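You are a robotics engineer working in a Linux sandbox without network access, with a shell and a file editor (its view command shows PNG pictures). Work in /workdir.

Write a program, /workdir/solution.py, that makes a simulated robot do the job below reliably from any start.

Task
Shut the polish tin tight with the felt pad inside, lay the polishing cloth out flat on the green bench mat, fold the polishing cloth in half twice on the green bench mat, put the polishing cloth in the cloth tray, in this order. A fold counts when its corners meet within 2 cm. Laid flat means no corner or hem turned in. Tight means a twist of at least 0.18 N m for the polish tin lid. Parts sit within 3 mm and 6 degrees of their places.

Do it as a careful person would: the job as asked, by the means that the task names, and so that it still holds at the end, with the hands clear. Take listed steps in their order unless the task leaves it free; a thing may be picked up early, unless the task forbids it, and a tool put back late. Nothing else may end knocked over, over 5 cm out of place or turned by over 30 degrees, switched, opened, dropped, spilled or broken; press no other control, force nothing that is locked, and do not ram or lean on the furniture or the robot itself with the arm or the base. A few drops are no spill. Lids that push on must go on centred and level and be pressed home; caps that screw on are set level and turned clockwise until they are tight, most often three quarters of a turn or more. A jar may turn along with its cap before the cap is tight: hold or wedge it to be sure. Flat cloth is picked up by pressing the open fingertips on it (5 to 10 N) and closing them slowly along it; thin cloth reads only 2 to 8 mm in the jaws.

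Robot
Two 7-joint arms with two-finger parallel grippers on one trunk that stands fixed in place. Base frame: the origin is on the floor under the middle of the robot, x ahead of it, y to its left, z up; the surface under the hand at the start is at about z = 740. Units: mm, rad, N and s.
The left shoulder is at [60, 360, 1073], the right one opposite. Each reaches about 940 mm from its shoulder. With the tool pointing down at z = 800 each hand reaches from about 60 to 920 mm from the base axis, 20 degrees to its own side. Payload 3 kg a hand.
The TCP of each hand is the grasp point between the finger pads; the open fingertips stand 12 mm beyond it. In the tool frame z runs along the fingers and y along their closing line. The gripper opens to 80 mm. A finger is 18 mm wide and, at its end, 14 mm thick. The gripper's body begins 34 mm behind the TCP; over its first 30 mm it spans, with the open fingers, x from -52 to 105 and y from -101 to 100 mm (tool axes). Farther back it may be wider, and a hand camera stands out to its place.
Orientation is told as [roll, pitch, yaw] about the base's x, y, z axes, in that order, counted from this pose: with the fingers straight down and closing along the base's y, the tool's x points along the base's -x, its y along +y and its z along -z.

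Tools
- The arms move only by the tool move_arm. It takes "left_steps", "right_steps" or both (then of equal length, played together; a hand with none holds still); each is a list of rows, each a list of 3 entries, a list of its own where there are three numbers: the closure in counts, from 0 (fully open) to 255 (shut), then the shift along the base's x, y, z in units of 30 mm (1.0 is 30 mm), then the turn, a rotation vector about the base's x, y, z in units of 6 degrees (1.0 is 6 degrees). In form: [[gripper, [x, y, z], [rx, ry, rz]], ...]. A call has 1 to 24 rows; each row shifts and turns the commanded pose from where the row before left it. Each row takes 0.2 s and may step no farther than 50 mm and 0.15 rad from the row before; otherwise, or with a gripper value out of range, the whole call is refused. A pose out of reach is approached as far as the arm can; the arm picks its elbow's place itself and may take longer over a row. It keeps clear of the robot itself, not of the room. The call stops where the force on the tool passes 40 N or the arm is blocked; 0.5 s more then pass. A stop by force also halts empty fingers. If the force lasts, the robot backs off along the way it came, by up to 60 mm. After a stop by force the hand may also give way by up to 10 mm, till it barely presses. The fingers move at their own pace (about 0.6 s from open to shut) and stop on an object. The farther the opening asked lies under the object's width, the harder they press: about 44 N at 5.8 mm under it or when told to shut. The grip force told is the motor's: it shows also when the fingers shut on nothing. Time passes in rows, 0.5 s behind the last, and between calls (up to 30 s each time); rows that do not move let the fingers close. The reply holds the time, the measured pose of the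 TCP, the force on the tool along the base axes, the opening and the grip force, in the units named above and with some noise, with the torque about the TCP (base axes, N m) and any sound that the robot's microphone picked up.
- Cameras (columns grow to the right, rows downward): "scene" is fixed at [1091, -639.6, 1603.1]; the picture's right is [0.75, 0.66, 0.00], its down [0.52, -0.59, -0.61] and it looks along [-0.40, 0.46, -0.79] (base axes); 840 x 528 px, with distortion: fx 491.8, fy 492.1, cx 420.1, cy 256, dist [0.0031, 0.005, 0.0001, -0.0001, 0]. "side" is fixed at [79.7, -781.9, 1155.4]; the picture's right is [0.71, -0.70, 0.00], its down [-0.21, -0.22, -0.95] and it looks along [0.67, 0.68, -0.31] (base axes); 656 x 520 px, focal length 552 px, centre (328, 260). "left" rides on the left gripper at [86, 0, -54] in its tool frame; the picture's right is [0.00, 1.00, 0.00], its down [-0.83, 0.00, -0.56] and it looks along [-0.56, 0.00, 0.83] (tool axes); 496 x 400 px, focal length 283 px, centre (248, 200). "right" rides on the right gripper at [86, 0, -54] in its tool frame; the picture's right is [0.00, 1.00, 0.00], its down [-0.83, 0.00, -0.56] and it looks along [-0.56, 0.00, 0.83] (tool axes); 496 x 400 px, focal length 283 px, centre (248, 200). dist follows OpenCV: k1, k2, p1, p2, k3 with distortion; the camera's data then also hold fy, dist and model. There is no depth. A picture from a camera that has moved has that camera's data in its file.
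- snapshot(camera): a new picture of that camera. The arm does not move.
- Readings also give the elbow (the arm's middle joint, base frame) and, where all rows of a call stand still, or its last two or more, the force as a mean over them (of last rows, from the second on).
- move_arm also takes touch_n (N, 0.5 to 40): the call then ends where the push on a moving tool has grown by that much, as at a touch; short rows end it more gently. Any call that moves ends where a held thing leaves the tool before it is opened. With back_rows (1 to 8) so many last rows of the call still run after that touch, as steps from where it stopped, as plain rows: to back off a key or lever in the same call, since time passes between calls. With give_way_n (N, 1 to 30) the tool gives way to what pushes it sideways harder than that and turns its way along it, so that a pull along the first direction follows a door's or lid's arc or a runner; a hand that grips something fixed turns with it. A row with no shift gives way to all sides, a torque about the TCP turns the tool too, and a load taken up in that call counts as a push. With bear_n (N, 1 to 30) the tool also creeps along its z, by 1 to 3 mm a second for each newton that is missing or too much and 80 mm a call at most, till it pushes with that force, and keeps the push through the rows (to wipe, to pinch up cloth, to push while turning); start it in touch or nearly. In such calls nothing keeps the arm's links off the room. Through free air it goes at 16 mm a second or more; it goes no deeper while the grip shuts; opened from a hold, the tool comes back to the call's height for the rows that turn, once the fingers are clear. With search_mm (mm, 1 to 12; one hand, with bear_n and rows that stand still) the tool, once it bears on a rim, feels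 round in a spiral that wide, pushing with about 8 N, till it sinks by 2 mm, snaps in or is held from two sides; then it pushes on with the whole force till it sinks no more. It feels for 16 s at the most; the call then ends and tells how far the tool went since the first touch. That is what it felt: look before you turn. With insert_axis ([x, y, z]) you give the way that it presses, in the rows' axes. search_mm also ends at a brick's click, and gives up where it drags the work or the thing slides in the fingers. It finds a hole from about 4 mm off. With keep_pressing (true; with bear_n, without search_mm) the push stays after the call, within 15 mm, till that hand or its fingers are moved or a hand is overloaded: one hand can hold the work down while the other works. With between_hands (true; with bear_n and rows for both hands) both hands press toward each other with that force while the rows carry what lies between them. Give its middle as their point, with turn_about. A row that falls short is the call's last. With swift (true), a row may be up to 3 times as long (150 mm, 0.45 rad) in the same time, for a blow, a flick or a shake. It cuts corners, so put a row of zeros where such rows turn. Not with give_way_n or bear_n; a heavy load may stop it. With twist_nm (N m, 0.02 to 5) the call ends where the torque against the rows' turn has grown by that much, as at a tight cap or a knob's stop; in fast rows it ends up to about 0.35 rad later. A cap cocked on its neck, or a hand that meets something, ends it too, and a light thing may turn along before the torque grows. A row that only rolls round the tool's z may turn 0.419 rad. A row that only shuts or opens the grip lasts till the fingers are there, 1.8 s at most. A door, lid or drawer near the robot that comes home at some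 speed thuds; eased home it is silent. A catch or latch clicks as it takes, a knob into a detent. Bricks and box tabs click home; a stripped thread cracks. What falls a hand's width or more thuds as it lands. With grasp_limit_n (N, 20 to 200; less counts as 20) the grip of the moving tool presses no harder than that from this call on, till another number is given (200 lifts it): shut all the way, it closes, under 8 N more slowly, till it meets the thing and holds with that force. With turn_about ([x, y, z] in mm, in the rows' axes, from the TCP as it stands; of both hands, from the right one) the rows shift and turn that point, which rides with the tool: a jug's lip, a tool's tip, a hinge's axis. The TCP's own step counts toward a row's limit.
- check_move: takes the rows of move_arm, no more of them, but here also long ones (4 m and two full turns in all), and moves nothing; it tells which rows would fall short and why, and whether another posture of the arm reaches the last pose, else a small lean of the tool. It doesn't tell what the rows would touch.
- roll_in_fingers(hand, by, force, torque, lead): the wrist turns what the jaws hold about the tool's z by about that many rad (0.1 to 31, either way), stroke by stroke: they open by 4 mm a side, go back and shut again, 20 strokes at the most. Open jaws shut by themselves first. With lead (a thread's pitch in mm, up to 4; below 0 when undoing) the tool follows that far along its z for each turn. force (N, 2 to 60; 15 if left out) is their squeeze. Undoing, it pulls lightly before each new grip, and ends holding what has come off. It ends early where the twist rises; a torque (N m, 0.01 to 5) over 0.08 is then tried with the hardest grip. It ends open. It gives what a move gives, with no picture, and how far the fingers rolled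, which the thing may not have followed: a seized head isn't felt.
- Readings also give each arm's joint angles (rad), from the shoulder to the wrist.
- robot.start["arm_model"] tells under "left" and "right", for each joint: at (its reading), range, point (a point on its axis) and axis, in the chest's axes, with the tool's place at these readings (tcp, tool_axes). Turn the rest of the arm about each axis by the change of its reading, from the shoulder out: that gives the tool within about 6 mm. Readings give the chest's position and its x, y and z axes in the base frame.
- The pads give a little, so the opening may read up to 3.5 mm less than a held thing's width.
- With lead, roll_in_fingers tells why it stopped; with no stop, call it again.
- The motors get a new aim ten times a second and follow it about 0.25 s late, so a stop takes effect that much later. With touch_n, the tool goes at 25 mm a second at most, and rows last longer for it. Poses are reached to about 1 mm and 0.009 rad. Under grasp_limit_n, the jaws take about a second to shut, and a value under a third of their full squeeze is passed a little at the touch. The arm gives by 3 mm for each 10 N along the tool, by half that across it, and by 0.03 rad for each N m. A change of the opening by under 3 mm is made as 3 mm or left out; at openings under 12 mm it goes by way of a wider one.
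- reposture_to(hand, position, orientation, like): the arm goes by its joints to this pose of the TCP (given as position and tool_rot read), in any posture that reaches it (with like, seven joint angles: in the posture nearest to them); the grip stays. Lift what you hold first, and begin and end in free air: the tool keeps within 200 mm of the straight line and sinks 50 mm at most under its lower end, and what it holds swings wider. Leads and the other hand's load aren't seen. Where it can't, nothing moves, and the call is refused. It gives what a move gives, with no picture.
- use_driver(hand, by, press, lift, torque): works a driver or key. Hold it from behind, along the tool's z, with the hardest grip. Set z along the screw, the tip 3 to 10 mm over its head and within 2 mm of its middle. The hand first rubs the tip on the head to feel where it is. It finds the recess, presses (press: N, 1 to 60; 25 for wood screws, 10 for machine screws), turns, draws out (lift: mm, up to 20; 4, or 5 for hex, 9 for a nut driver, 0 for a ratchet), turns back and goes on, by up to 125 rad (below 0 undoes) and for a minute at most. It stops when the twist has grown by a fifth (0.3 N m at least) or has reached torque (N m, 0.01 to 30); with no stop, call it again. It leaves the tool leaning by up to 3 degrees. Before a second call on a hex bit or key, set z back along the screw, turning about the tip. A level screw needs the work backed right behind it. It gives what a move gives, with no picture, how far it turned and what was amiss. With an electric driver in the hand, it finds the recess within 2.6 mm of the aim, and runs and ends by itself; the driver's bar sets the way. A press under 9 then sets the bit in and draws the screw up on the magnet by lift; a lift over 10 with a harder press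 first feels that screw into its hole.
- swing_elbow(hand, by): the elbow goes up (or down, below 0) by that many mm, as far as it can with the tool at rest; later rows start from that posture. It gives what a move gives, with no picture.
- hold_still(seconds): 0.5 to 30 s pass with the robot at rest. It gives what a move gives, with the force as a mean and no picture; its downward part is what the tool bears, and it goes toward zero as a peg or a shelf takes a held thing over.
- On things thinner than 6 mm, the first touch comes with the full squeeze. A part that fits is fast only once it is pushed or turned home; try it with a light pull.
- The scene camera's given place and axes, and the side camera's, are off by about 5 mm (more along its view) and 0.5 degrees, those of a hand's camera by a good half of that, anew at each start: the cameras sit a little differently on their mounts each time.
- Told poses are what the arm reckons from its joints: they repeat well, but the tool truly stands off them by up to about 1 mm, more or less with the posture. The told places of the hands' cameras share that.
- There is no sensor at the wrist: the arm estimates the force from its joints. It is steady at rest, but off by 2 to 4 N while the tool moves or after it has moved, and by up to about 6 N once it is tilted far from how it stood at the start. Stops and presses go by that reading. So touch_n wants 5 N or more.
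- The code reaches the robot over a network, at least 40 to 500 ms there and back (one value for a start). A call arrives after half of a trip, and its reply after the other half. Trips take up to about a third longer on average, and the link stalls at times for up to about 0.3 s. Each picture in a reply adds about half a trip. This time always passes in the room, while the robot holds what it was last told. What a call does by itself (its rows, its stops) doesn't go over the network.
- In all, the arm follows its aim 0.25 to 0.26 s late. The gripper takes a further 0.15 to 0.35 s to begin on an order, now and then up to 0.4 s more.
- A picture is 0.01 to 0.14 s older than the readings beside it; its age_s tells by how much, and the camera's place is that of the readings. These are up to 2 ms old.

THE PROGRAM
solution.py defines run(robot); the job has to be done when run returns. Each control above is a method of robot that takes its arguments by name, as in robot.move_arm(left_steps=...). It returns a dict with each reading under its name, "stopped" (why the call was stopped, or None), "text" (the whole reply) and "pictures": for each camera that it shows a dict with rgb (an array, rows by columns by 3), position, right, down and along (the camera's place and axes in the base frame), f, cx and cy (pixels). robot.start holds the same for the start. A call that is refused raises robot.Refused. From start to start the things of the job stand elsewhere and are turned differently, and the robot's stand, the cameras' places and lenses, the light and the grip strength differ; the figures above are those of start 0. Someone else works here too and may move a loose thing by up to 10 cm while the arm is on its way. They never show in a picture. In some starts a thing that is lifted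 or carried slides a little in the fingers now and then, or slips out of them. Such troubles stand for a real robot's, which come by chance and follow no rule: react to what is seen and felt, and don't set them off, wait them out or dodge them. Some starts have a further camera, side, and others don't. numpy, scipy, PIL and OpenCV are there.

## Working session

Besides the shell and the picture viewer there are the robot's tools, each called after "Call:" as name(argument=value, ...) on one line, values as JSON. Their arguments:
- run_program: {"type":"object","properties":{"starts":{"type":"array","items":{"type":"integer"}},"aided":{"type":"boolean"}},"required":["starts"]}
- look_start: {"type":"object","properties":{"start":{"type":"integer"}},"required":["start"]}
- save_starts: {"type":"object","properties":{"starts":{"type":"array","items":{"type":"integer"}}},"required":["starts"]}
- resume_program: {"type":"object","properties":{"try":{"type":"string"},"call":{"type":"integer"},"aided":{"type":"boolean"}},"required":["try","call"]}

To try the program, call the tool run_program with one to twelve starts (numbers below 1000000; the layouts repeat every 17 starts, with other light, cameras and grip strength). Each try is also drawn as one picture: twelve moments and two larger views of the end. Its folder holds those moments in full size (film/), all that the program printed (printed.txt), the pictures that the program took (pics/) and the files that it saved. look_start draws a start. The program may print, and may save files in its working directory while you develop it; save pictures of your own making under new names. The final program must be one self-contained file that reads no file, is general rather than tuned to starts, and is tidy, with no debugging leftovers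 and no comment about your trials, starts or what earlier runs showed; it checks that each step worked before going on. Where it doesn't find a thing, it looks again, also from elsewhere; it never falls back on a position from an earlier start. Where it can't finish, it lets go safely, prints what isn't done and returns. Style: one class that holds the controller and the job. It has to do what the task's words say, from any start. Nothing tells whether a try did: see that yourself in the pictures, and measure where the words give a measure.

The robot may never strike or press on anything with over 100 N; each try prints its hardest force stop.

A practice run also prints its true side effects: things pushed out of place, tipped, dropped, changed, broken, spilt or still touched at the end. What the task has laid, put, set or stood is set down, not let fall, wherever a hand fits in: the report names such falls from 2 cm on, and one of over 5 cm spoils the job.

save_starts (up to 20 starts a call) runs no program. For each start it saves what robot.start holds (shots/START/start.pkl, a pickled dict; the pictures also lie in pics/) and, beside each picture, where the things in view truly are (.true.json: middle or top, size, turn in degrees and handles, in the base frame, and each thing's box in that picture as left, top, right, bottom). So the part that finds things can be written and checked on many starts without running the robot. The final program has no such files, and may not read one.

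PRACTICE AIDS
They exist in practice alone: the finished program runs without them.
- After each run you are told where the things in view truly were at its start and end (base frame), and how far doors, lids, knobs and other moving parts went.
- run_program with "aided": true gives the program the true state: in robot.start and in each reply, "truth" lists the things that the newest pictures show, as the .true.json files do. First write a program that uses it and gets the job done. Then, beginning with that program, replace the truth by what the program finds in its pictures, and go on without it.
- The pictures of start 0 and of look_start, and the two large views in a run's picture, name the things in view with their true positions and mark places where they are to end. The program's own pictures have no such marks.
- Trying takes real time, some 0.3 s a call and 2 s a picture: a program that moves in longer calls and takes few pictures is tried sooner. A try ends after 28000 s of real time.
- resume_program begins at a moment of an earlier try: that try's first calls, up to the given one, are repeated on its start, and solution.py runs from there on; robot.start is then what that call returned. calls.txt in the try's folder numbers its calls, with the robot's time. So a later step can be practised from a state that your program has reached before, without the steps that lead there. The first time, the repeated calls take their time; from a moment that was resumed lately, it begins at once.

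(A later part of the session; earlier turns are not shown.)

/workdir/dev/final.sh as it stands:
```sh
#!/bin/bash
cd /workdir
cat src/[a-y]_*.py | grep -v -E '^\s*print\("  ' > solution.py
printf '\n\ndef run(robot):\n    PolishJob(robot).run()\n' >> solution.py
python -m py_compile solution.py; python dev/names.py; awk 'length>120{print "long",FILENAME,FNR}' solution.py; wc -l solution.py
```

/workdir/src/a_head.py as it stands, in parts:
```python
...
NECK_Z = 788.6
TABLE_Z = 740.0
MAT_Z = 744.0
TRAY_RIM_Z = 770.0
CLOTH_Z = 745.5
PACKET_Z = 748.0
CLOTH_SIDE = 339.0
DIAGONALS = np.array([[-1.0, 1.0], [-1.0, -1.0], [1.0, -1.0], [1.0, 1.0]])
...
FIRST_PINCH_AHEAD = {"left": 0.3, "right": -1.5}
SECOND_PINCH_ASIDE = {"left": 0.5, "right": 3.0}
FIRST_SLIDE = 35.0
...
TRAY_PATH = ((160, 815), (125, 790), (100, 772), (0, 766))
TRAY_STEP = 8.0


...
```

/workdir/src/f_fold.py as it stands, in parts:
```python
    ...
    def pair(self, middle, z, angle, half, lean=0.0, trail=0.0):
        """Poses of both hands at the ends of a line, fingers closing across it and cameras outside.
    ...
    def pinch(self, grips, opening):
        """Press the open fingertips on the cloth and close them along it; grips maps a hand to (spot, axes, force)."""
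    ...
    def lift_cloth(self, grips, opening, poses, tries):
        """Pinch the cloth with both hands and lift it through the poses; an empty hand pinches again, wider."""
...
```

```bash
cd /workdir; cat src/d_tin.py src/e_spread.py
```

```text
    # --------------------------------------------------------------- the tin

    @staticmethod
    def tone(disc, rgb):
        """What sets a disc off from the bench: its brightness or, for the tin's mouth, its warm colour."""
        if disc.warm:
            return np.log((rgb[..., 0] + 10.0) / (rgb[..., 2] + 10.0))
        return np.log(rgb.mean(2) + 10.0)

    def fit_circle(self, view, disc, centre):
        """The centre and radius of a bright top's edge nearest to a guess, and the share of it that is clear."""
        ways, radius = np.array([heading(angle) for angle in range(0, 360, 5)]), disc.radius
        for span in (3.0, 1.6):
            radii = radius + np.arange(-span, span + 0.01, 0.1)
            shade = self.tone(disc, self.colours(view, centre + ways[:, None] * radii[:, None], disc.top))
            fall = np.nan_to_num(-np.gradient(gaussian_filter1d(shade, 3.0, axis=1), 0.1, axis=1))
            weight = (fall - 0.6 * fall.max(1, keepdims=True)).clip(1e-9)
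            points = centre + ways * (weight @ radii / weight.sum(1))[:, None]
            fit = least_squares(lambda circle: np.linalg.norm(points - circle[:2], axis=1) - circle[2],
                                [*centre, radius], loss="cauchy", f_scale=0.3)
            centre, radius = fit.x[:2], fit.x[2]
        return centre, radius, np.mean((np.abs(fit.fun) < 0.8) & (fall.max(1) > 0.05))

    def circles(self, view, disc, spot, reach):
        """Fits of the few places near a spot that look most like a disc's top."""
        low, high = np.round(spot - reach - disc.radius), spot + reach + disc.radius
        shade = self.tone(disc, self.plan_view(view, low, high, disc.top))
        slopes = np.nan_to_num(np.dstack(np.gradient(cv2.GaussianBlur(shade, (0, 0), 1.0))[::-1]))
        score = sum(np.roll(np.tanh(slopes @ way.astype(np.float32) / -0.06),
                            -np.round(disc.radius * way[::-1]).astype(int), (0, 1))
                    for way in map(heading, range(0, 360, 10)))
        peaks = np.argwhere((score == maximum_filter(score, 25)) & (score > 10.0))
        return [self.fit_circle(view, disc, peak[::-1] + low) for peak in peaks[np.argsort(-score[tuple(peaks.T)])][:4]]

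    def discs_seen(self, disc, spot, reach, slack=0.0):
        """The centres near a spot where the last picture shows a disc of the right size."""
        fits = sorted(self.circles(self.view, disc, spot, reach), key=lambda fit: -fit[2])
        return [centre for centre, radius, share in fits
                if abs(radius - disc.radius) < 1.1 + 2.0 * slack and share > disc.clear - slack
                and (disc not in (PAD, LID) or self.tin is None or np.linalg.norm(centre - self.tin) > 40.0)]

    def search(self, disc, last):
        """Yield where a disc may be: first where it was last, then what is seen from several places beside the mat."""
        if last is not None:
            yield last
        beside = np.array([self.mat[:, 0].mean(), self.mat[1, 1] + 130.0])
        for offset in ((0, 0), (-90, -60), (90, -60), (0, 120)):
            spot = beside + offset
            self.move({"left": [(at(spot - [75, 0], 1000.0), tool_axes(0, -10), None)]}, settle=2)
            self.view = self.look("left")
            self.neighbours = self.discs_seen(PAD, spot, 210.0, 0.15) + self.discs_seen(TIN, spot, 210.0, 0.15)
            yield from self.discs_seen(disc, spot, 210.0, 0.15)

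    def clearance(self, spot, own):
        """How far a spot is from the nearest of the round things, leaving out the one at its own place."""
        return min([np.linalg.norm(spot - other) for other in self.neighbours if np.linalg.norm(own - other) > 25.0],
                   default=np.inf)

    def free_yaw(self, centre):
        """The yaw that keeps the open fingers round a centre clear of its neighbours."""
        def room(yaw):
            return min(85.0, *(self.clearance(centre + side * heading(yaw + 90.0), centre) for side in (-50.0, 50.0)))
        return max((0, -20, 20, -40, 40, -60, 60, -80, 80), key=room)

    def locate(self, disc, last=None, yaw=None):
        """Bring the left hand beside a disc and give its centre as seen from close by."""
        for guess in self.search(disc, last):
            for _ in range(3):
                turn = self.free_yaw(guess) if yaw is None else yaw
                spot = at(guess + 48.0 * heading(turn), HOVER_Z)
                self.move({"left": [(spot, self.lean_to_reach("left", spot, turn, 20)[1], None)]}, settle=2)
                self.view = self.look("left")
                seen = self.discs_seen(disc, guess, 100.0)
                if not seen:
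                    break
                if np.linalg.norm(seen[0] - guess) < 12.0:
                    return seen[0]
                guess = seen[0]
        raise RuntimeError(f"the {disc.name} is not found")

    def holds(self, disc):
        return self.opening["left"] == 0.0 and abs(self.width("left") + 1.0 - 2.0 * disc.radius) < 5.0

    def release(self, disc):
        self.move({"left": [(None, None, 2.0 * disc.radius + 11.0)]}, settle=2)
        self.move({"left": [(at(self.position("left"), HOVER_Z), None, None)]})
        self.move({"left": [(None, None, OPEN)]})

    def set_down(self, disc, place, axes):
        """Put a disc back on the bench, if it is still held, and lift the open hand."""
        if self.holds(disc):
            self.move({"left": [(at(self.position("left"), 812.0), None, None), (at(place, 812.0), axes, None),
                                (place + [0, 0, 12], axes, None)]}, step=20.0)
            self.move({"left": [(place, axes, None)]}, step=4.0, touch_n=8.0)
        self.release(disc)

    def take(self, disc, depth, grip):
        """Pick a disc off the bench, its top that far below the TCP, and give the pose it was taken in.

        A disc beyond the upright hand's reach is first set nearer.
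        """
        for _ in range(7):
            centre = self.locate(disc)
            lean, axes = self.lean_to_reach("left", at(centre + [8, 0], disc.top), most=26)
            axes = axes if lean else tool_axes(self.yaw("left"))
            place = at(centre - 8.0 * axes[:2, 2], disc.top + depth + FINGER_HALF_WIDTH * np.sin(np.radians(lean)))
            opening = min(2.0 * disc.radius + 20.0, OPEN)
            if (self.move({"left": [(at(place, HOVER_Z), axes, opening), (at(place, 785.0), axes, opening)]})
                    and self.move({"left": [(place, axes, opening)]}, step=10.0, settle=2, touch_n=12.0)):
                self.move({"left": [(None, None, 0.0)]}, settle=2, grasp_limit_n=grip)
                print("   gripped", self.width("left"), lean, self.position("left") - place)
            if not (self.holds(disc) and self.move({"left": [(at(place, 805.0), axes, None)]}, step=12.0)):
                self.release(disc)
            elif lean:
                outward = bearing(centre - SHOULDER["left"][:2])
                spots = [SHOULDER["left"][:2] + 770.0 * heading(outward + turn) for turn in (0, 3, -3, 6, -6, 9, 12)]
                spot = max(spots, key=lambda spot: min(self.clearance(spot, centre), spot[1] - self.mat[1, 1] + 50, 90))
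                self.set_down(disc, at(spot, place[2]), axes)
            else:
                return place, axes
        raise RuntimeError(f"the {disc.name} can't be picked up")

    def touch_tin(self, disc, touch_z):
        """Lower a held disc over the tin till the hand feels it; give how much too high that was, or None."""
        yaw = self.yaw("left")
        for _ in range(3):
            tin, axes = self.locate(TIN, self.tin, yaw), tool_axes(yaw)
            self.tin = tin
            self.move({"left": [(at(tin, HOVER_Z), axes, None), (at(tin, touch_z + 14.0), axes, None)]}, 20.0, 2)
            if self.holds(disc):
                self.move({"left": [(at(tin, touch_z - 6.0), axes, None)]}, step=2.0, touch_n=6.0)
            print("   touch", self.position("left"), bool(self.reading["stopped"]))
            if not self.holds(disc):
                break
            if self.reading["stopped"]:
                return self.position("left")[2] - touch_z
            self.move({"left": [(at(tin, HOVER_Z), axes, None)]}, step=12.0)
        return None

    def insert_pad(self):
        self.tin = self.locate(TIN)
        for _ in range(5):
            pose = self.take(PAD, 6.0, 20.0)
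            excess = self.touch_tin(PAD, TIN.top + FINGERTIP)
            if excess is not None and excess < 2.5:
                self.rise(["left"], 2.5)
                self.release(PAD)
            else:
                self.set_down(PAD, *pose)
            tin = self.tin = self.locate(TIN, self.tin)
            red, green, _ = self.plan_view(self.view, tin - 10.0, tin + 10.0, PAD_IN_TIN.top).mean((0, 1))
            print("   pad?", red / green, self.circles(self.view, PAD_IN_TIN, tin, 6.0)[:1])
            if red < 1.12 * green and self.discs_seen(PAD_IN_TIN, tin, 6.0):
                return
        raise RuntimeError("the felt pad is not in the tin")

    def twist(self, angle, force, torque):
        """Press down and turn the left hand clockwise; give the angle turned and whether the torque ended it."""
        start, opening = self.yaw("left"), self.opening["left"]
        turn = [0.0, 0.0, -np.radians(angle) / 17]
        self.play({"left": [(opening, STILL, STILL)] * 7 + [(opening, STILL, turn)] * 17},
                  bear_n=force, twist_nm=torque)
        print("   turned", round(start - self.yaw("left")), self.position("left"), bool(self.reading["stopped"]))
        return start - self.yaw("left"), "torque" in (self.reading["stopped"] or "")

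    def start_thread(self):
        """Press the held lid on the neck and turn it; give the angle turned if it sank with the thread, else 0."""
        for options in ({}, {"search_mm": 4.0}):
            self.play({"left": [(0.0, STILL, STILL)] * 10}, bear_n=12.0, **options)
            print("   pressed", self.position("left"), self.reading["left_force"], options)
            if self.position("left")[2] < NECK_Z + 1.5:
                break
        height, turned = self.position("left")[2], 0.0
        for _ in range(4):
            if turned < 90.0 and self.holds(LID):
                turned += self.twist(self.yaw("left") + 190.0, 10.0, 0.25)[0]
        threaded = self.holds(LID) and turned >= 90.0 and height - self.position("left")[2] > turned / 180.0
        return turned if threaded else 0.0

    def seat_lid(self):
        """Start the lid on the tin's thread and let it go; give the angle turned."""
        for _ in range(5):
            place, axes = self.take(LID, 3.0, 200.0)
            yaw = self.yaw("left")
            turned = self.touch_tin(LID, NECK_Z) is not None and self.start_thread()
            self.rise(["left"], 0.3 * max(self.reading["left_force"][2], 0.0))
            if turned:
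                self.tin = self.position("left")[:2]
                self.release(LID)
                self.move({"left": [(None, tool_axes(self.yaw("left") / 2), None)]})
                return turned
            self.move({"left": [(None, tool_axes(turn), None) for turn in np.linspace(self.yaw("left"), yaw, 3)]})
            self.set_down(LID, place, axes)
        raise RuntimeError("the lid is not on the tin")

    def tighten_lid(self, turned):
        """Turn the lid tight with the fingertips pressed on its top.

        Pressed down with 30 N the tin bears about 0.3 N m before it turns along. The torque reading is rough,
        so the lid counts as tight only when it has stopped three strokes running, or seven short of a full turn.
        """
        stops = 0
        for _ in range(20):
            self.tin = self.locate(LID_ON_TIN, self.tin, 0.0)
            if stops >= (3 if turned > 350.0 else 7):
                print("   total", turned)
                return
            self.move({"left": [(at(self.tin, 812.0), tool_axes(), 34.0), (at(self.tin, 798.0), None, None)]}, settle=2)
            angle, stopped = self.twist(34.0 if stops or turned > 350.0 else 120.0, 30.0, 0.23)
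            turned += angle
            stops = 0 if not stopped else stops + 1 if angle < 20.0 else 1
            self.rise(["left"], 30.0)
        raise RuntimeError("the lid is not tight")

    def shut_tin(self):
        self.insert_pad()
        self.tighten_lid(self.seat_lid())
    # ------------------------------------------------------- laying the cloth flat

    def parked(self, hand):
        return at((640.0, 0.85 * SHOULDER[hand][1]), 940.0), tool_axes(), None

    def view_from_above(self, spot):
        """Look down on a spot of the bench with the right hand's camera, the left hand out of the way."""
        self.move({"left": [self.parked("left")],
                   "right": [(at(spot - [75, 0], 1040.0), tool_axes(0, -10), OPEN)]})
        return self.look("right")

    def patch(self, views, colour, z):
        """The outline of what has that colour in all the views."""
        low, high = np.array([480.0, -620.0]), np.array([1060.0, 330.0])
        masks = [self.painted(self.plan_view(view, low, high, z), colour) for view in views]
        return self.outline(np.all(masks, axis=0), low)

    def find(self, name, colour, z, spot, off_centre):
        """The outline of a coloured thing, looked for from above a spot and then from either side of it."""
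        for spot in spot + np.array([[0, 0], [0, 180], [0, -180]]):
            for _ in range(3):
                self.view = self.view_from_above(spot)
                outline = self.patch([self.view], colour, z)
                if outline is None:
                    break
                middle = (outline.min(0) + outline.max(0)) / 2
                if np.linalg.norm(middle - spot) < off_centre:
                    return outline
                spot = middle
        raise RuntimeError(f"the {name} is not found")

    def find_cloth(self, spot):
        return self.find("cloth", "yellow", CLOTH_Z, spot, 140.0)

    @staticmethod
    def stroke(hand, outline, spot, shift, depth):
        """A drag by a shift, begun as near to a spot as the depth inside the outline and the hand's reach allow."""
        low = outline.min(0) - 2
        mask = np.zeros((np.ptp(outline, axis=0) + 5).astype(int)[::-1], np.uint8)
        cv2.fillPoly(mask, [np.round(outline - low).astype(np.int32)], 1)
        depths = cv2.distanceTransform(mask, cv2.DIST_L2, cv2.DIST_MASK_PRECISE)
        starts = np.argwhere(depths >= min(depth, depths.max()))[:, ::-1] + low
        stretch = np.linalg.norm([starts - SHOULDER[hand][:2], starts + shift - SHOULDER[hand][:2]], axis=2).max(0)
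        start = starts[(np.linalg.norm(starts - spot, axis=1) + 10.0 * (stretch - DRAG_REACH).clip(0)).argmin()]
        return start, start + shift

    def drag(self, strokes, force=7.0):
        """Press shut fingertips on the cloth and slide it; strokes maps a hand to (from, to)."""
        paths = {hand: [self.parked(hand)] * 3 for hand in HANDS}
        for hand, (start, end) in strokes.items():
            far = max(start, end, key=lambda spot: np.linalg.norm(spot - SHOULDER[hand][:2]))
            lean, axes = self.lean_to_reach(hand, at(far, 765.0), most=26)
            sine, cosine = np.sin(np.radians(lean)), np.cos(np.radians(lean))
            edge = FINGERTIP * sine - FINGER_HALF_WIDTH * cosine * (lean > 3)
            spot = start - edge * unit(far - SHOULDER[hand][:2])
            height = CLOTH_Z + 8.0 + FINGERTIP * cosine + FINGER_HALF_WIDTH * sine
            slant = unit(end - start) * 30.0 * (np.linalg.norm(end - start) > 60.0)
            paths[hand] = [(at(spot + slant, 820.0), axes, 0.0), (at(spot + slant, height + 25.0), axes, 0.0),
                           (at(spot, height), axes, 0.0)]
        if not self.move(paths):
            self.rise(strokes, 40.0)
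            return
        count = min(int(max(np.linalg.norm(end - start) for start, end in strokes.values()) / 8.0) + 1, 18)
        self.play({hand: [(0.0, STILL, STILL)] * 6 + [(0.0, at((end - start) / count, 0), STILL)] * count
                   for hand, (start, end) in strokes.items()}, bear_n=force, insert_axis=[0, 0, -1])
        self.rise(strokes, 40.0)

    @staticmethod
    def corner(outline, place):
        """The sharp tip of an outline that is nearest to a place and on that side of the cloth, or None."""
        winding, angles = np.sign(cv2.contourArea(outline, True)), []
        for span in (16, 9):
            back, ahead = np.roll(outline, span, axis=0) - outline, np.roll(outline, -span, axis=0) - outline
            angles.append(np.degrees(np.arctan2(winding * (ahead[:, 0] * back[:, 1] - ahead[:, 1] * back[:, 0]),
                                                (ahead * back).sum(1))) % 360.0)
        angles = np.mean(angles, axis=0)
        spokes = outline - outline.mean(0)
        facing = spokes @ unit(place - outline.mean(0)) > 0.75 * np.linalg.norm(spokes, axis=1)
        tips = np.flatnonzero(facing & (angles < 128.0) & (angles <= minimum_filter1d(angles, 19, mode="wrap")))
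        if not len(tips):
            return None
        best = tips[np.linalg.norm(outline[tips] - place, axis=1).argmin()]
        return (outline[best] - unit(back[best] + ahead[best])).astype(float)

    def corners_near(self, outline, places):
        """The outline's tips at the places where corners are expected; a place itself where it shows none."""
        tips = [self.corner(outline, place) for place in places]
        return np.array([place if tip is None or np.linalg.norm(tip - place) > 15.0 else tip
                         for place, tip in zip(places, tips)])

    @staticmethod
    def hem_dent(outline, first, second, outward):
        """The point where the hem between two corner places stays farthest short of them, and by how much."""
        share = (outline - first) @ (second - first) / np.sum((second - first) ** 2)
        short = (first - outline) @ outward
        hem = np.flatnonzero((np.abs(share - 0.5) < 0.38) & (short < CLOTH_SIDE / 3))
        if not len(hem):
            return (first + second) / 2, 0.0
        hem = hem[short[hem] > short[hem].max() - 1.5]
        deepest = hem[np.abs(share[hem] - np.median(share[hem])).argmin()]
        return outline[deepest].astype(float), short[deepest]

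    def spreading_strokes(self, outline, places, slack):
        """The drags that bring the cloth nearer to lying flat with its corners at the places; none if it does."""
        cover = cv2.contourArea(outline) / CLOTH_SIDE ** 2
        if cover < 0.45:
            strokes = {}
            for hand, side, edge in (("left", 1, self.mat[1]), ("right", -1, self.mat[0])):
                tip = outline[(side * outline[:, 1]).argmax()]
                strokes[hand] = self.stroke(hand, outline, tip, np.array([0.0, edge[1] - side * 11.0 - tip[1]]), 10.0)
            return strokes
        faults, tucked = [], []
        for place, diagonal in zip(places, DIAGONALS):
            outermost = outline[(outline @ diagonal).argmax()]
            corner = self.corner(outline, place)
            if cover > 0.78 and (corner is None or np.linalg.norm(outermost - corner) > 70.0):
                tucked.append((place, unit(diagonal), (place - outermost) @ unit(diagonal)))
                continue
            corner = outermost if corner is None else corner
            faults.append((np.linalg.norm(place - corner), corner, place - corner))
        if tucked and all(size < 25.0 for size, _, _ in faults):
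            place, outward, flap = tucked[0]
            start = place - outward * (2.0 * flap + 35.0)
            return {"left" if outward[1] > 0 else "right": (start, start - outward * (2.0 * flap + 25.0))}
        if max(size for size, _, _ in faults) < 25.0:
            for index in (0, 1, 3):
                outward = (DIAGONALS[index] + DIAGONALS[(index + 1) % 4]) / 2
                spot, short = self.hem_dent(outline, places[index], places[(index + 1) % 4], outward)
                faults.append((short, spot, outward * short))
        strokes = {}
        for size, spot, miss in sorted(faults, key=lambda fault: -fault[0]):
            hand = "left" if spot[1] + miss[1] > places[:, 1].mean() else "right"
            clear = hand not in strokes and all(np.linalg.norm(spot - start) > 300.0 for start, _ in strokes.values())
            if clear and size > (4.5 if strokes else slack):
                strokes[hand] = self.stroke(hand, outline, spot, miss + 3.0 * unit(miss), 6.0 if size > 60.0 else 14.0)
        return strokes

    def lay_flat(self):
        """Drag the cloth's corners and hems out till it lies flat and square on the mat; give its corners."""
        middle = self.mat.mean(0)
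        half = CLOTH_SIDE / 2
        centre = np.array([self.mat[0, 0] + half + 18.0,
                           np.clip(0.0, self.mat[0, 1] + half + 35.0, self.mat[1, 1] - half - 35.0)])
        places = centre + DIAGONALS * half - np.outer(DIAGONALS[:, 0], [0.0, SHEAR])
        for attempt in range(30):
            outline = self.find_cloth(middle)
            if 0.45 < cv2.contourArea(outline) / CLOTH_SIDE ** 2 < 0.75:
                self.move({"right": [(at(middle - [0, 150], 980.0), tool_axes(60), OPEN)]}, settle=1)
                shared = self.patch([self.view, self.look("right")], "yellow", CLOTH_Z)
                outline = outline if shared is None else shared
            strokes = self.spreading_strokes(outline, places, np.interp(attempt, [13, 25], [7.0, 14.0]))
            if not strokes:
                return self.corners_near(outline, places)
            self.drag(strokes)
        raise RuntimeError("the cloth does not lie flat")
```

```bash
cd /workdir; cat src/f_fold.py src/g_fold2.py src/h_tray.py src/i_job.py
```

```text
    # --------------------------------------------------------------- folding

    def pair(self, middle, z, angle, half, lean=0.0, trail=0.0):
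        """Poses of both hands at the ends of a line, fingers closing across it and cameras outside.

        The left wrist leans outward and the right one aside, which keeps the arms apart on a short line.
        """
        left, right = at(middle + half * heading(angle), z), at(middle - half * heading(angle), z)
        axes = tool_axes(angle - 180.0, lean) if lean else self.lean_to_reach("left", left, angle - 180.0)[1]
        return {"left": (left, axes, None),
                "right": (right, tool_axes(angle, trail, angle - 90.0), None)}

    def carry(self, pairs, **options):
        return self.move({hand: [poses[hand] for poses in pairs] for hand in HANDS}, **options)

    @staticmethod
    def edge_on(outline, spot, way):
        """Where a line through a spot crosses the outline, nearest to that spot."""
        aside = np.abs((outline - spot) @ [-way[1], way[0]])
        along = (outline - spot) @ way
        near = along[(aside < 30.0) & (np.abs(along) < 40.0)]
        return spot + way * np.median(near) if len(near) else spot

    def press_down(self, forces, unloaded):
        """Lower the hands step by step till each bears its force, counted from the reading in free air."""
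        for _ in range(6):
            lack = {hand: force + unloaded[hand] - self.load(hand) for hand, force in forces.items()}
            print("  lack", np.array(list(lack.values())), np.array([self.position(hand)[2] for hand in forces]))
            if all(abs(force) < 1.5 for force in lack.values()):
                return
            self.play({hand: [(self.opening[hand], [0, 0, -np.clip(0.6 * force, -3.0, 6.0)], STILL)]
                       + [(self.opening[hand], STILL, STILL)] * 4 for hand, force in lack.items()})

    def pinch(self, grips, opening):
        """Press the open fingertips on the cloth and close them along it; grips maps a hand to (spot, axes, force)."""
        self.move({hand: [(at(spot, 790.0), axes, opening)] for hand, (spot, axes, _) in grips.items()}, settle=3)
        unloaded = {hand: self.load(hand) for hand in grips}
        self.move({hand: [(at(spot, 761.0), axes, opening)] for hand, (spot, axes, _) in grips.items()}, 10.0, 3)
        self.press_down({hand: force for hand, (_, _, force) in grips.items()}, unloaded)
        self.play({hand: [(0.0, STILL, STILL)] for hand in grips}, grasp_limit_n=200)
        self.play({hand: [(0.0, [0, 0, 0.25 * force], STILL)] * 2 + [(0.0, STILL, STILL)] * 4
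                   for hand, (_, _, force) in grips.items()})
        print("  pinched", [self.width(hand) for hand in grips])

    def holds_cloth(self, hand):
        return self.opening[hand] == 0.0 and 1.2 < self.width(hand) < 16.0

    def put_back(self, grips):
        """Lower the hands to where they took the cloth."""
        self.move({hand: [(at(spot, z), axes, None) for z in (max(self.position(hand)[2] - 40.0, 766.0), 766.0)]
                   for hand, (spot, axes, _) in grips.items()}, step=15.0)

    def let_go(self, hands, opening=22.0):
        self.move({hand: [(None, None, opening)] for hand in hands}, settle=1)
        self.rise(hands, 60.0)

    def lift_cloth(self, grips, opening, poses, tries):
        """Pinch the cloth with both hands and lift it through the poses; an empty hand pinches again, wider."""
        empty = grips
        for attempt in range(tries):
            self.pinch(empty, opening + 6.0 * attempt)
            if all(map(self.holds_cloth, HANDS)):
                if self.carry(poses, step=20.0):
                    return True
                self.put_back(grips)
            empty = {hand: grip for hand, grip in grips.items() if not self.holds_cloth(hand)}
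            if not empty:
                break
        return False

    def lay_over(self, crease, direction, half, slide, *leans):
        """Draw the hanging cloth over the mat, so that its layers trail out taut, till its crease is at a place."""
        angle = (direction + 90.0) % 180.0
        way, along = heading(direction), heading(angle)
        poses = [self.pair(crease - back * way + np.interp(back, [18, 105], [0, slide]) * along, z, angle, half, *leans)
                 for back, z in LAY_PATH]
        return self.carry(poses[:1], step=25.0, settle=3) and self.carry(poses[1:], step=18.0)

    def fold_across(self, corners):
        """Lift the flat cloth by the middle of its side hems and lay it down doubled."""
        hems = {"left": corners[[0, 3]], "right": corners[[1, 2]]}
        middle, line = corners.mean(0), hems["left"].mean(0) - hems["right"].mean(0)
        hover = self.pair(middle, 905.0, bearing(line), CLOTH_SIDE / 2 - 10.0)
        self.move({hand: [(*hover[hand][:2], OPEN)] for hand in HANDS}, settle=2)
        spots = {}
        for hand, inward in (("left", -unit(line)), ("right", unit(line))):
            outline = self.patch([self.look(hand)], "yellow", CLOTH_Z)
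            if outline is None:
                return False
            middle = self.corners_near(outline, hems[hand]).mean(0)
            spots[hand] = self.edge_on(outline, middle, inward) + 16.0 * inward + [FIRST_PINCH_AHEAD[hand], 0.0]
        middle, line = (spots["left"] + spots["right"]) / 2, spots["left"] - spots["right"]
        angle, half = bearing(line), np.linalg.norm(line) / 2 + TENSION
        grips = {"left": (spots["left"], tool_axes(angle - 180.0), 8.0),
                 "right": (spots["right"], tool_axes(angle), 8.0)}
        crease = np.array([self.mat[0, 0] + 162.0, self.mat[:, 1].mean()]) + heading(FIRST_HEADING) * CLOTH_SIDE / 4
        done = (self.lift_cloth(grips, 58.0, [self.pair(middle, z, angle, half) for z in (850.0, 945.0)], 1)
                and self.lay_over(crease, FIRST_HEADING, half, FIRST_SLIDE))
        if not done:
            self.put_back(grips)
        self.let_go(HANDS)
        return done

    def peer_at(self, targets, lean=12.0):
        """Close, slanting pictures of the cloth; targets maps a hand to (spot, heading to look along)."""
        paths = {hand: [self.parked(hand)] for hand in HANDS}
        for hand, (spot, way) in targets.items():
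            axes = tool_axes(bearing(way), lean)
            camera = at(spot, CLOTH_Z) - 150.0 * axes @ CAMERA_AXES[2]
            paths[hand] = [(camera - axes @ CAMERA_PLACE, axes, OPEN)]
        self.move(paths, settle=2)
        return {hand: self.look(hand) for hand in targets}

    def layer_edges(self, view, spot, inward, length, widest=25.0):
        """How far inward of a spot the cloth begins, and how much farther an upper layer's dark edge lies (or 0)."""
        depths, sides = np.arange(-25.0, widest + 25.0, 0.25), np.arange(-length / 2, length / 2 + 0.1, 1.0)
        spots = spot + depths[None, :, None] * inward + sides[:, None, None] * np.array([-inward[1], inward[0]])
        rgb = np.nan_to_num(self.colours(view, spots, CLOTH_Z))
        begins = (np.cumsum(self.painted(rgb, "yellow"), axis=1) > 4).argmax(1) - 4
        shade = np.log(cv2.GaussianBlur(rgb[..., 0], (0, 0), sigmaX=1.2, sigmaY=1.0) + 5.0)
        valley = np.minimum(np.roll(shade, 6, axis=1), np.roll(shade, -6, axis=1)) - shade
        gaps, slopes = np.meshgrid(np.arange(2.0, widest, 0.25), np.arange(-0.16, 0.161, 0.01))
        hem = np.polyval(np.polyfit(sides, depths[begins], 1), sides)
        lines = hem + gaps[..., None] + slopes[..., None] * sides
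        darkness = map_coordinates(valley, np.broadcast_arrays(np.arange(len(sides)), (lines - depths[0]) * 4), order=1)
        darkness = darkness.clip(-0.1, 0.1).mean(2)
        return hem.mean(), gaps.flat[darkness.argmax()] * (darkness.max() > 0.02)

    def folded_corners(self, way):
        """The outline of the folded cloth and its corners: near left, near right, far right, far left."""
        outline = self.find_cloth(self.mat.mean(0))
        diagonals = DIAGONALS @ [way, [-way[1], way[0]]]
        return outline, outline[(outline @ diagonals.T).argmax(0)].astype(float)

    @staticmethod
    def is_rectangle(outline, length, width):
        sides = sorted(cv2.minAreaRect(outline)[1])
        print("  rect", np.array(sides), round(cv2.contourArea(outline) / (length * width), 2))
        return (-20.0 < sides[1] - length < 45.0 and -20.0 < sides[0] - width < 45.0
                and 0.88 < cv2.contourArea(outline) / (length * width) < 1.25)

    def match_corners(self):
        """Slide the upper layer of the once folded cloth till the corners meet; give its outline and tips, or None."""
        for attempt in range(7):
            outline, tips = self.folded_corners(heading(FIRST_HEADING))
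            if not self.is_rectangle(outline, CLOTH_SIDE, CLOTH_SIDE / 2):
                break
            side = unit(tips[3] - tips[2])
            way = np.array([side[1], -side[0]])
            ends = {"left": (tips[0], tips[3], -side), "right": (tips[1], tips[2], side)}
            views = self.peer_at({hand: (tip, way + inward) for hand, (tip, _, inward) in ends.items()})
            aside, short = np.zeros(2), {}
            for hand, (tip, end, inward) in ends.items():
                aside += inward * self.layer_edges(views[hand], tip + 28.0 * way, inward, 26.0)[1]
                excess = max(2.0 * (end - tip) @ way - CLOTH_SIDE, 0.0)
                widest = max(25.0, excess + 15.0)
                short[hand] = self.layer_edges(views[hand], tip + 28.0 * inward, way, 26.0, widest)[1] or -excess
            print("  match", "aside", aside @ side, "short", short)
            fits = {hand: -12.0 < gap < 3.5 + attempt / 2 for hand, gap in short.items()}
            if np.linalg.norm(aside) < 3.5 + attempt / 2 and all(fits.values()):
                return outline, tips
            strokes = {}
            for hand, (tip, end, inward) in ends.items():
                shift = -0.85 * aside - way * (short[hand] + 2.0) * (not fits[hand])
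                shift = shift + 3.0 * unit(shift)
                start = (end - 70.0 * way if shift @ way > 0 else tip + (max(short[hand], 0.0) + 22.0) * way)
                start = start + inward * (22.0 + max(aside @ inward, 0.0))
                if shift.any():
                    strokes[hand] = (start, start + shift)
            self.drag(strokes)
        return None

    def fold_along(self, outline, tips):
        """Lift the doubled cloth by the middle of its hems and of its crease and lay it down in four layers."""
        hem, back = tips[:2].mean(0), tips[2:].mean(0)
        way = unit(back - hem)
        side = np.array([-way[1], way[0]])
        stations = [np.mean([self.edge_on(outline, spot + sign * CLOTH_SIDE / 2 * side, side) for sign in (-1, 1)], 0)
                    for spot in (hem + 40.0 * way, back - 40.0 * way)]
        print("  MID edge-tips", (stations[0] - hem) @ side, (stations[1] - back) @ side)
        hem = hem + side * ((stations[0] - hem) @ side + SECOND_PINCH_ASIDE["left"])
        back = back + side * ((stations[1] - back) @ side + SECOND_PINCH_ASIDE["right"])
        back = self.edge_on(outline, back, way) - 12.0 * way
        way = unit(back - hem)
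        for _ in range(3):
            view = self.peer_at({"left": (hem, way)})["left"]
            edges = np.array([self.layer_edges(view, hem + aside * side, way, 30.0) for aside in (-26.0, 26.0)])
            lower, upper = edges[:, 0].max(), edges.sum(1).min()
            print("  edges", edges.ravel())
            if upper - lower > 10.5:
                break
            start = hem + way * (upper + 16.0)
            self.drag({"left": (start, start + way * (15.0 - upper + lower))})
        hem = hem + way * (max(lower + 3.5, upper - 8.5) + 3.8)
        middle, half, angle = (hem + back) / 2, np.linalg.norm(back - hem) / 2, bearing(way) + 180.0
        hover = self.pair(middle, 830.0, angle, half, 24.0)
        self.move({hand: [hover[hand]] for hand in HANDS})
        grips = {"left": (hem, hover["left"][1], 10.0), "right": (back, tool_axes(angle), 14.0)}
        poses = [self.pair(middle, z, angle, half + TENSION, 24.0, trail) for z, trail in ((810.0, 0.0), (945.0, 15.0))]
        done = (self.lift_cloth(grips, 49.0, poses, 4)
                and self.lay_over(self.mat[0] + [130.0, 60.0], SECOND_HEADING, half + TENSION, SECOND_SLIDE, 24, 18))
        if done:
            self.smooth_off(heading(SECOND_HEADING))
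        else:
            self.put_back(grips)
            self.let_go(HANDS)
        return done

    def smooth_off(self, way):
        """Let go at a crease, and slide the fingers behind it toward it, which takes up the upper layers' excess."""
        upright = (self.position("right") - at(3.7 * way, 0.0), tool_axes(bearing(way) - 90.0), None)
        self.move({"left": [(None, None, None)], "right": [upright]}, settle=3)
        unloaded = {hand: self.load(hand) for hand in HANDS}
        self.play({hand: [(opening, at(4.2 * way, 0.0), STILL) for opening in (13.0, 22.0, 30.0)]
                   + [(30.0, STILL, STILL)] * 3 for hand in HANDS})
        self.move({hand: [(at(self.position(hand)[:2] - 3.0 * way, 764.0), None, None)] for hand in HANDS}, settle=3)
        self.press_down(dict.fromkeys(HANDS, 5.0), unloaded)
        self.move({hand: [(self.position(hand) + at(stroke * way, 0.0), None, None)]
                   for hand, stroke in (("left", 8.5), ("right", 10.0))}, step=3.5, settle=2)
        self.rise(HANDS, 60.0)

    # ------------------------------------------------------- putting the cloth away

    def take_corner(self, spot, way):
        """Squeeze the folded cloth's closed corner from both sides, the fingertips skimming the mat."""
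        axes = tool_axes(bearing(way))
        self.move({"left": [self.parked("left")], "right": [(at(spot, 830.0), axes, 58.0)]})
        self.move({"right": [(at(spot, 790.0), axes, 58.0)]}, settle=3)
        unloaded = {"right": self.load("right")}
        self.move({"right": [(at(spot, 761.0), axes, 58.0)]}, step=10.0, settle=3)
        self.press_down({"right": 6.0}, unloaded)
        self.play({"right": [(58.0, [0, 0, 1.8], STILL)] + [(58.0, STILL, STILL)] * 2 + [(0.0, STILL, STILL)]})
        self.play({"right": [(0.0, STILL, STILL)] + [(0.0, [0, 0, 2.0], STILL)] * 2 + [(0.0, STILL, STILL)] * 3})
        print("  raked", self.width("right"), self.position("right"))
        return self.holds_cloth("right")

    def draw_into_tray(self, outline, tray, depth):
        """Draw the folded cloth by its closed corner over the tray's rim and let it go inside."""
        angle = (cv2.minAreaRect(outline)[2] + 55.0) % 90.0 - 55.0
        way, across = heading(angle - 45.0), heading(angle + 45.0)
        reach = (outline @ way).max()
        flanks = outline[np.abs(outline @ way - reach + 18.0) < 1.5] @ across
        print("  tray", tray.ravel(), "angle", angle)
        if self.take_corner((reach - depth) * way + (flanks.min() + flanks.max()) / 2 * across, way):
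            start, goal = self.position("right"), tray.mean(0) + [62.0, -84.0]
            path = [(start + at(5.0 * way, 30.0), None, None), (at(start[:2] + 35.0 * way, 805.0), None, None)]
            path *= bool(start[1] > tray[1, 1])
            path += [(at(goal - back * heading(-60.0), z), tool_axes(-43.0), None) for back, z in TRAY_PATH
                     if back == 0.0 or (goal - back * heading(-60.0))[1] < start[1]]
            self.move({"right": path}, step=TRAY_STEP)
        self.let_go(["right"], 20.0)

    def centre_in_tray(self, outline, tray):
        """Press two spread fingertips on the cloth, and slide and turn it till it lies square in the tray."""
        centre, _, angle = cv2.minAreaRect(outline)
        turn = -((angle + 45.0) % 90.0 - 45.0)
        axes, shift = tool_axes(-turn / 2), tray.mean(0) - centre
        print("  centre", shift, turn)
        self.move({"right": [(at(centre, z), axes, 60.0) for z in (830.0, 772.0)]}, step=30.0)
        count = int(min(max(np.linalg.norm(shift) / 4.0, abs(turn) / 2.5), 15.0)) + 1
        glide = (60.0, at(shift / count, 0.0), [0.0, 0.0, np.radians(turn / count)])
        self.play({"right": [(60.0, STILL, STILL)] * 8 + [glide] * count}, bear_n=7.0, insert_axis=[0, 0, -1])
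        self.rise(["right"], 60.0)

    def put_away(self):
        """Bring the folded cloth into the tray; False if it came out of its folds on the mat."""
        spot = self.mat[0] + [CLOTH_SIDE / 2, CLOTH_SIDE / 2]
        beside = np.array([self.mat[:, 0].mean(), self.mat[0, 1] - 150.0])
        for attempt in range(7):
            rim = self.find("cloth tray", "blue", TRAY_RIM_Z, beside, 50.0)
            tray = np.array([rim.min(0), rim.max(0)], float)
            outline = self.find("cloth", "yellow", CLOTH_Z + 3.0, spot, 60.0)
            folded = self.is_rectangle(outline, CLOTH_SIDE / 2, CLOTH_SIDE / 2)
            margin = min((outline - tray[0]).min(), (tray[1] - outline).min())
            print("  margin", margin)
            if margin > 10.0 - attempt and folded:
                return True
            if margin > 10.0:
                raise RuntimeError("the cloth has come out of its folds in the tray")
            if margin > -45.0:
                self.centre_in_tray(outline, tray)
                spot = tray.mean(0)
            elif folded or outline[:, 1].min() < tray[1, 1]:
                self.draw_into_tray(outline, tray, 12.0 + 4.0 * min(attempt, 2))
                spot = self.position("right")[:2] + [-60.0, CLOTH_SIDE / 4]
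            else:
                return False
        raise RuntimeError("the cloth does not lie inside the tray")

    # --------------------------------------------------------------- the job

    def prepare(self):
        """Calibrate the hand cameras and find the mat."""
        for hand in HANDS:
            picture = self.robot.start["pictures"][hand]
            for _ in range(3):
                if self.calibrate(hand, picture):
                    break
                self.rise([hand], -40.0, settle=2)
                picture = self.robot.snapshot(camera=hand)["pictures"][hand]
        outline = self.find("bench mat", "green", MAT_Z, np.array([750.0, 0.0]), 25.0)
        self.mat = np.array([outline.min(0), outline.max(0)], float)

    def fold_and_put_away(self):
        """Do the cloth's steps; whenever a fold goes wrong, lay the cloth flat and begin again."""
        for _ in range(4):
            self.steps_done = 1
            corners = self.lay_flat()
            self.steps_done = 2
            doubled = self.fold_across(corners) and self.match_corners()
            if doubled and self.fold_along(*doubled):
                self.steps_done = 3
                if self.put_away():
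                    self.steps_done = 4
                    return
        self.steps_done = 2
        raise RuntimeError("the folds do not come out even")

    def withdraw(self):
        """Set down whatever is still held, and park both hands."""
        for hand in HANDS:
            if self.opening[hand] == 0.0 and self.width(hand) > 1.2:
                self.move({hand: [(at(self.position(hand), 758.0), None, None)]}, step=5.0, touch_n=8.0)
                self.move({hand: [(None, None, min(self.width(hand) + 20.0, OPEN))]}, settle=3)
            if self.position(hand)[2] < HOVER_Z:
                self.rise([hand], 70.0)
        self.move({hand: [self.parked(hand)] for hand in HANDS})

    def run(self):
        try:
            self.prepare()
            self.shut_tin()
            self.fold_and_put_away()
        except (RuntimeError, ValueError, self.robot.Refused) as problem:
            print(f"Stopped: {problem}. Not done: {'; '.join(STEPS[self.steps_done:])}.")
        self.withdraw()
```

```bash
cd /workdir; cp -r src src_174; python - <<'E'
import re
def sub(f,a,b):
    s=open(f).read(); assert s.count(a)==1,(f,a,s.count(a)); open(f,'w').write(s.replace(a,b))
sub('src/a_head.py','SECOND_PINCH_ASIDE = {"left": 0.5, "right": 3.0}','SECOND_PINCH_ASIDE = {"left": -1.0, "right": 5.0}')
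sub('src/a_head.py','TABLE_Z = 740.0\n','')
sub('src/a_head.py','PACKET_Z = 748.0\n','')
sub('src/a_head.py','TRAY_STEP = 8.0\n','')
sub('src/h_tray.py','step=TRAY_STEP','step=12.0')
sub('src/f_fold.py','''    def lift_cloth(self, grips, opening, poses, tries):
        """Pinch the cloth with both hands and lift it through the poses; an empty hand pinches again, wider."""
        empty = grips
        for attempt in range(tries):
            self.pinch(empty, opening + 6.0 * attempt)
''','''    def lift_cloth(self, grips, openings, poses):
        """Pinch the cloth with both hands and lift it through the poses; an empty hand goes on to the next opening."""
        empty = grips
        for opening in openings:
            self.pinch(empty, opening)
''')
sub('src/f_fold.py','self.lift_cloth(grips, 58.0, [self.pair(middle, z, angle, half) for z in (850.0, 945.0)], 1)','self.lift_cloth(grips, [58.0], [self.pair(middle, z, angle, half) for z in (850.0, 945.0)])')
sub('src/g_fold2.py','self.lift_cloth(grips, 49.0, poses, 4)','self.lift_cloth(grips, [49.0, 38.0, 46.0, 55.0], poses)')
sub('src/g_fold2.py','(("left", 8.5), ("right", 10.0))','(("left", 5.5), ("right", 7.0))')
sub('src/i_job.py','for _ in range(4):\n            self.steps_done = 1','for _ in range(5):\n            self.steps_done = 1')
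E
bash dev/final.sh; cat dev/e74.py; cat dev/sum.sh; cat dev/var.sh; ls runs | tail -5; ls runs/$(ls runs | tail -1)
```

```text
undefined set() set()
unused ['__init__']
956 solution.py
class D(Dev):
    def pinch(s,grips,*a):
        P=np.array(s.robot.truth['polishing cloth']['own_corners']); ok=PolishJob.pinch(s,grips,*a)
        s.look('left'); Q=np.array(s.robot.truth['polishing cloth']['own_corners']); print('PULL',np.linalg.norm((P-Q)[:,:2],axis=1)); return ok
    def fold_along(s,*a):
        ok=super().fold_along(*a); fin2(s); return ok
    def take_corner(s,*a):
        ok=super().take_corner(*a); s.look('right'); stage(s,'squeezed'); return ok
    def let_go(s,hands,*a):
        if len(hands)==1: s.look('right'); stage(s,'arrived')
        super().let_go(hands,*a)
    def draw_into_tray(s,o,t,w):
        stage(s,'before'); super().draw_into_tray(o,t,w); fin(s,t.mean(0)); stage(s,'released')
    def centre_in_tray(s,o,t):
        super().centre_in_tray(o,t); fin(s,t.mean(0))
    def shut_tin(s):
        if TIN_TOO: super().shut_tin()
def stage(s,name):
    P=np.array(s.robot.truth['polishing cloth']['own_corners'])[:,:2]
    print('   stage',name,P[0]-P[3],P[1]-P[2],P[3]-P[2])
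TIN_TOO=0
def run(robot):
    global TRAY_STEP
    j=D(Spy(robot)); h=int(j.position('right')[0]*10+j.position('left')[1]*10)%2; TRAY_STEP=(8.,22.)[h]; print('WIPE1',TRAY_STEP); j.run()
python tab.py $1; for r in /workdir/runs/$1_*; do L=$r/log.txt; echo $(basename $r | cut -c10-) $(grep WIPE1 $L) m$(grep -c ' match ' $L) e$(grep ' edges' $L | tail -1 | tr -d '[]' | awk '{printf "%.0f,%.0f",$3,$5}') w$(grep "pinched" $L | tail -1| sed 's/[^0-9. ]//g') $(grep PULL $L | tail -1 | sed -E 's/\.[0-9]*//g') max $(grep FOLD2 $L | awk '{print $NF}') $(grep -E 'raked|Stopped' $L | cut -c1-40 | awk '{print $1,$2}') $(grep -c 'stop=stop' $L)st $(grep -c 'left the tool' $L)slip; done; grep -l Traceback /workdir/runs/$1_*/printed.txt; python dm.py 8 0.6 "$1_*/d*_fold2.png" "$1_*/d*_tray.png"
#!/bin/bash
# var.sh exp start 'A=1;B=2'
cd /workdir/dev; ./m2.sh $1 $2; echo "$3" >> /workdir/solution.py; echo "print('VAR $3')" >> /workdir/solution.py
172_start163
172_start164
172_start165
173_start161
174_start161
calls.txt
d022_fold2.png
film
film.png
log.txt
pics
printed.txt
solution.py
```

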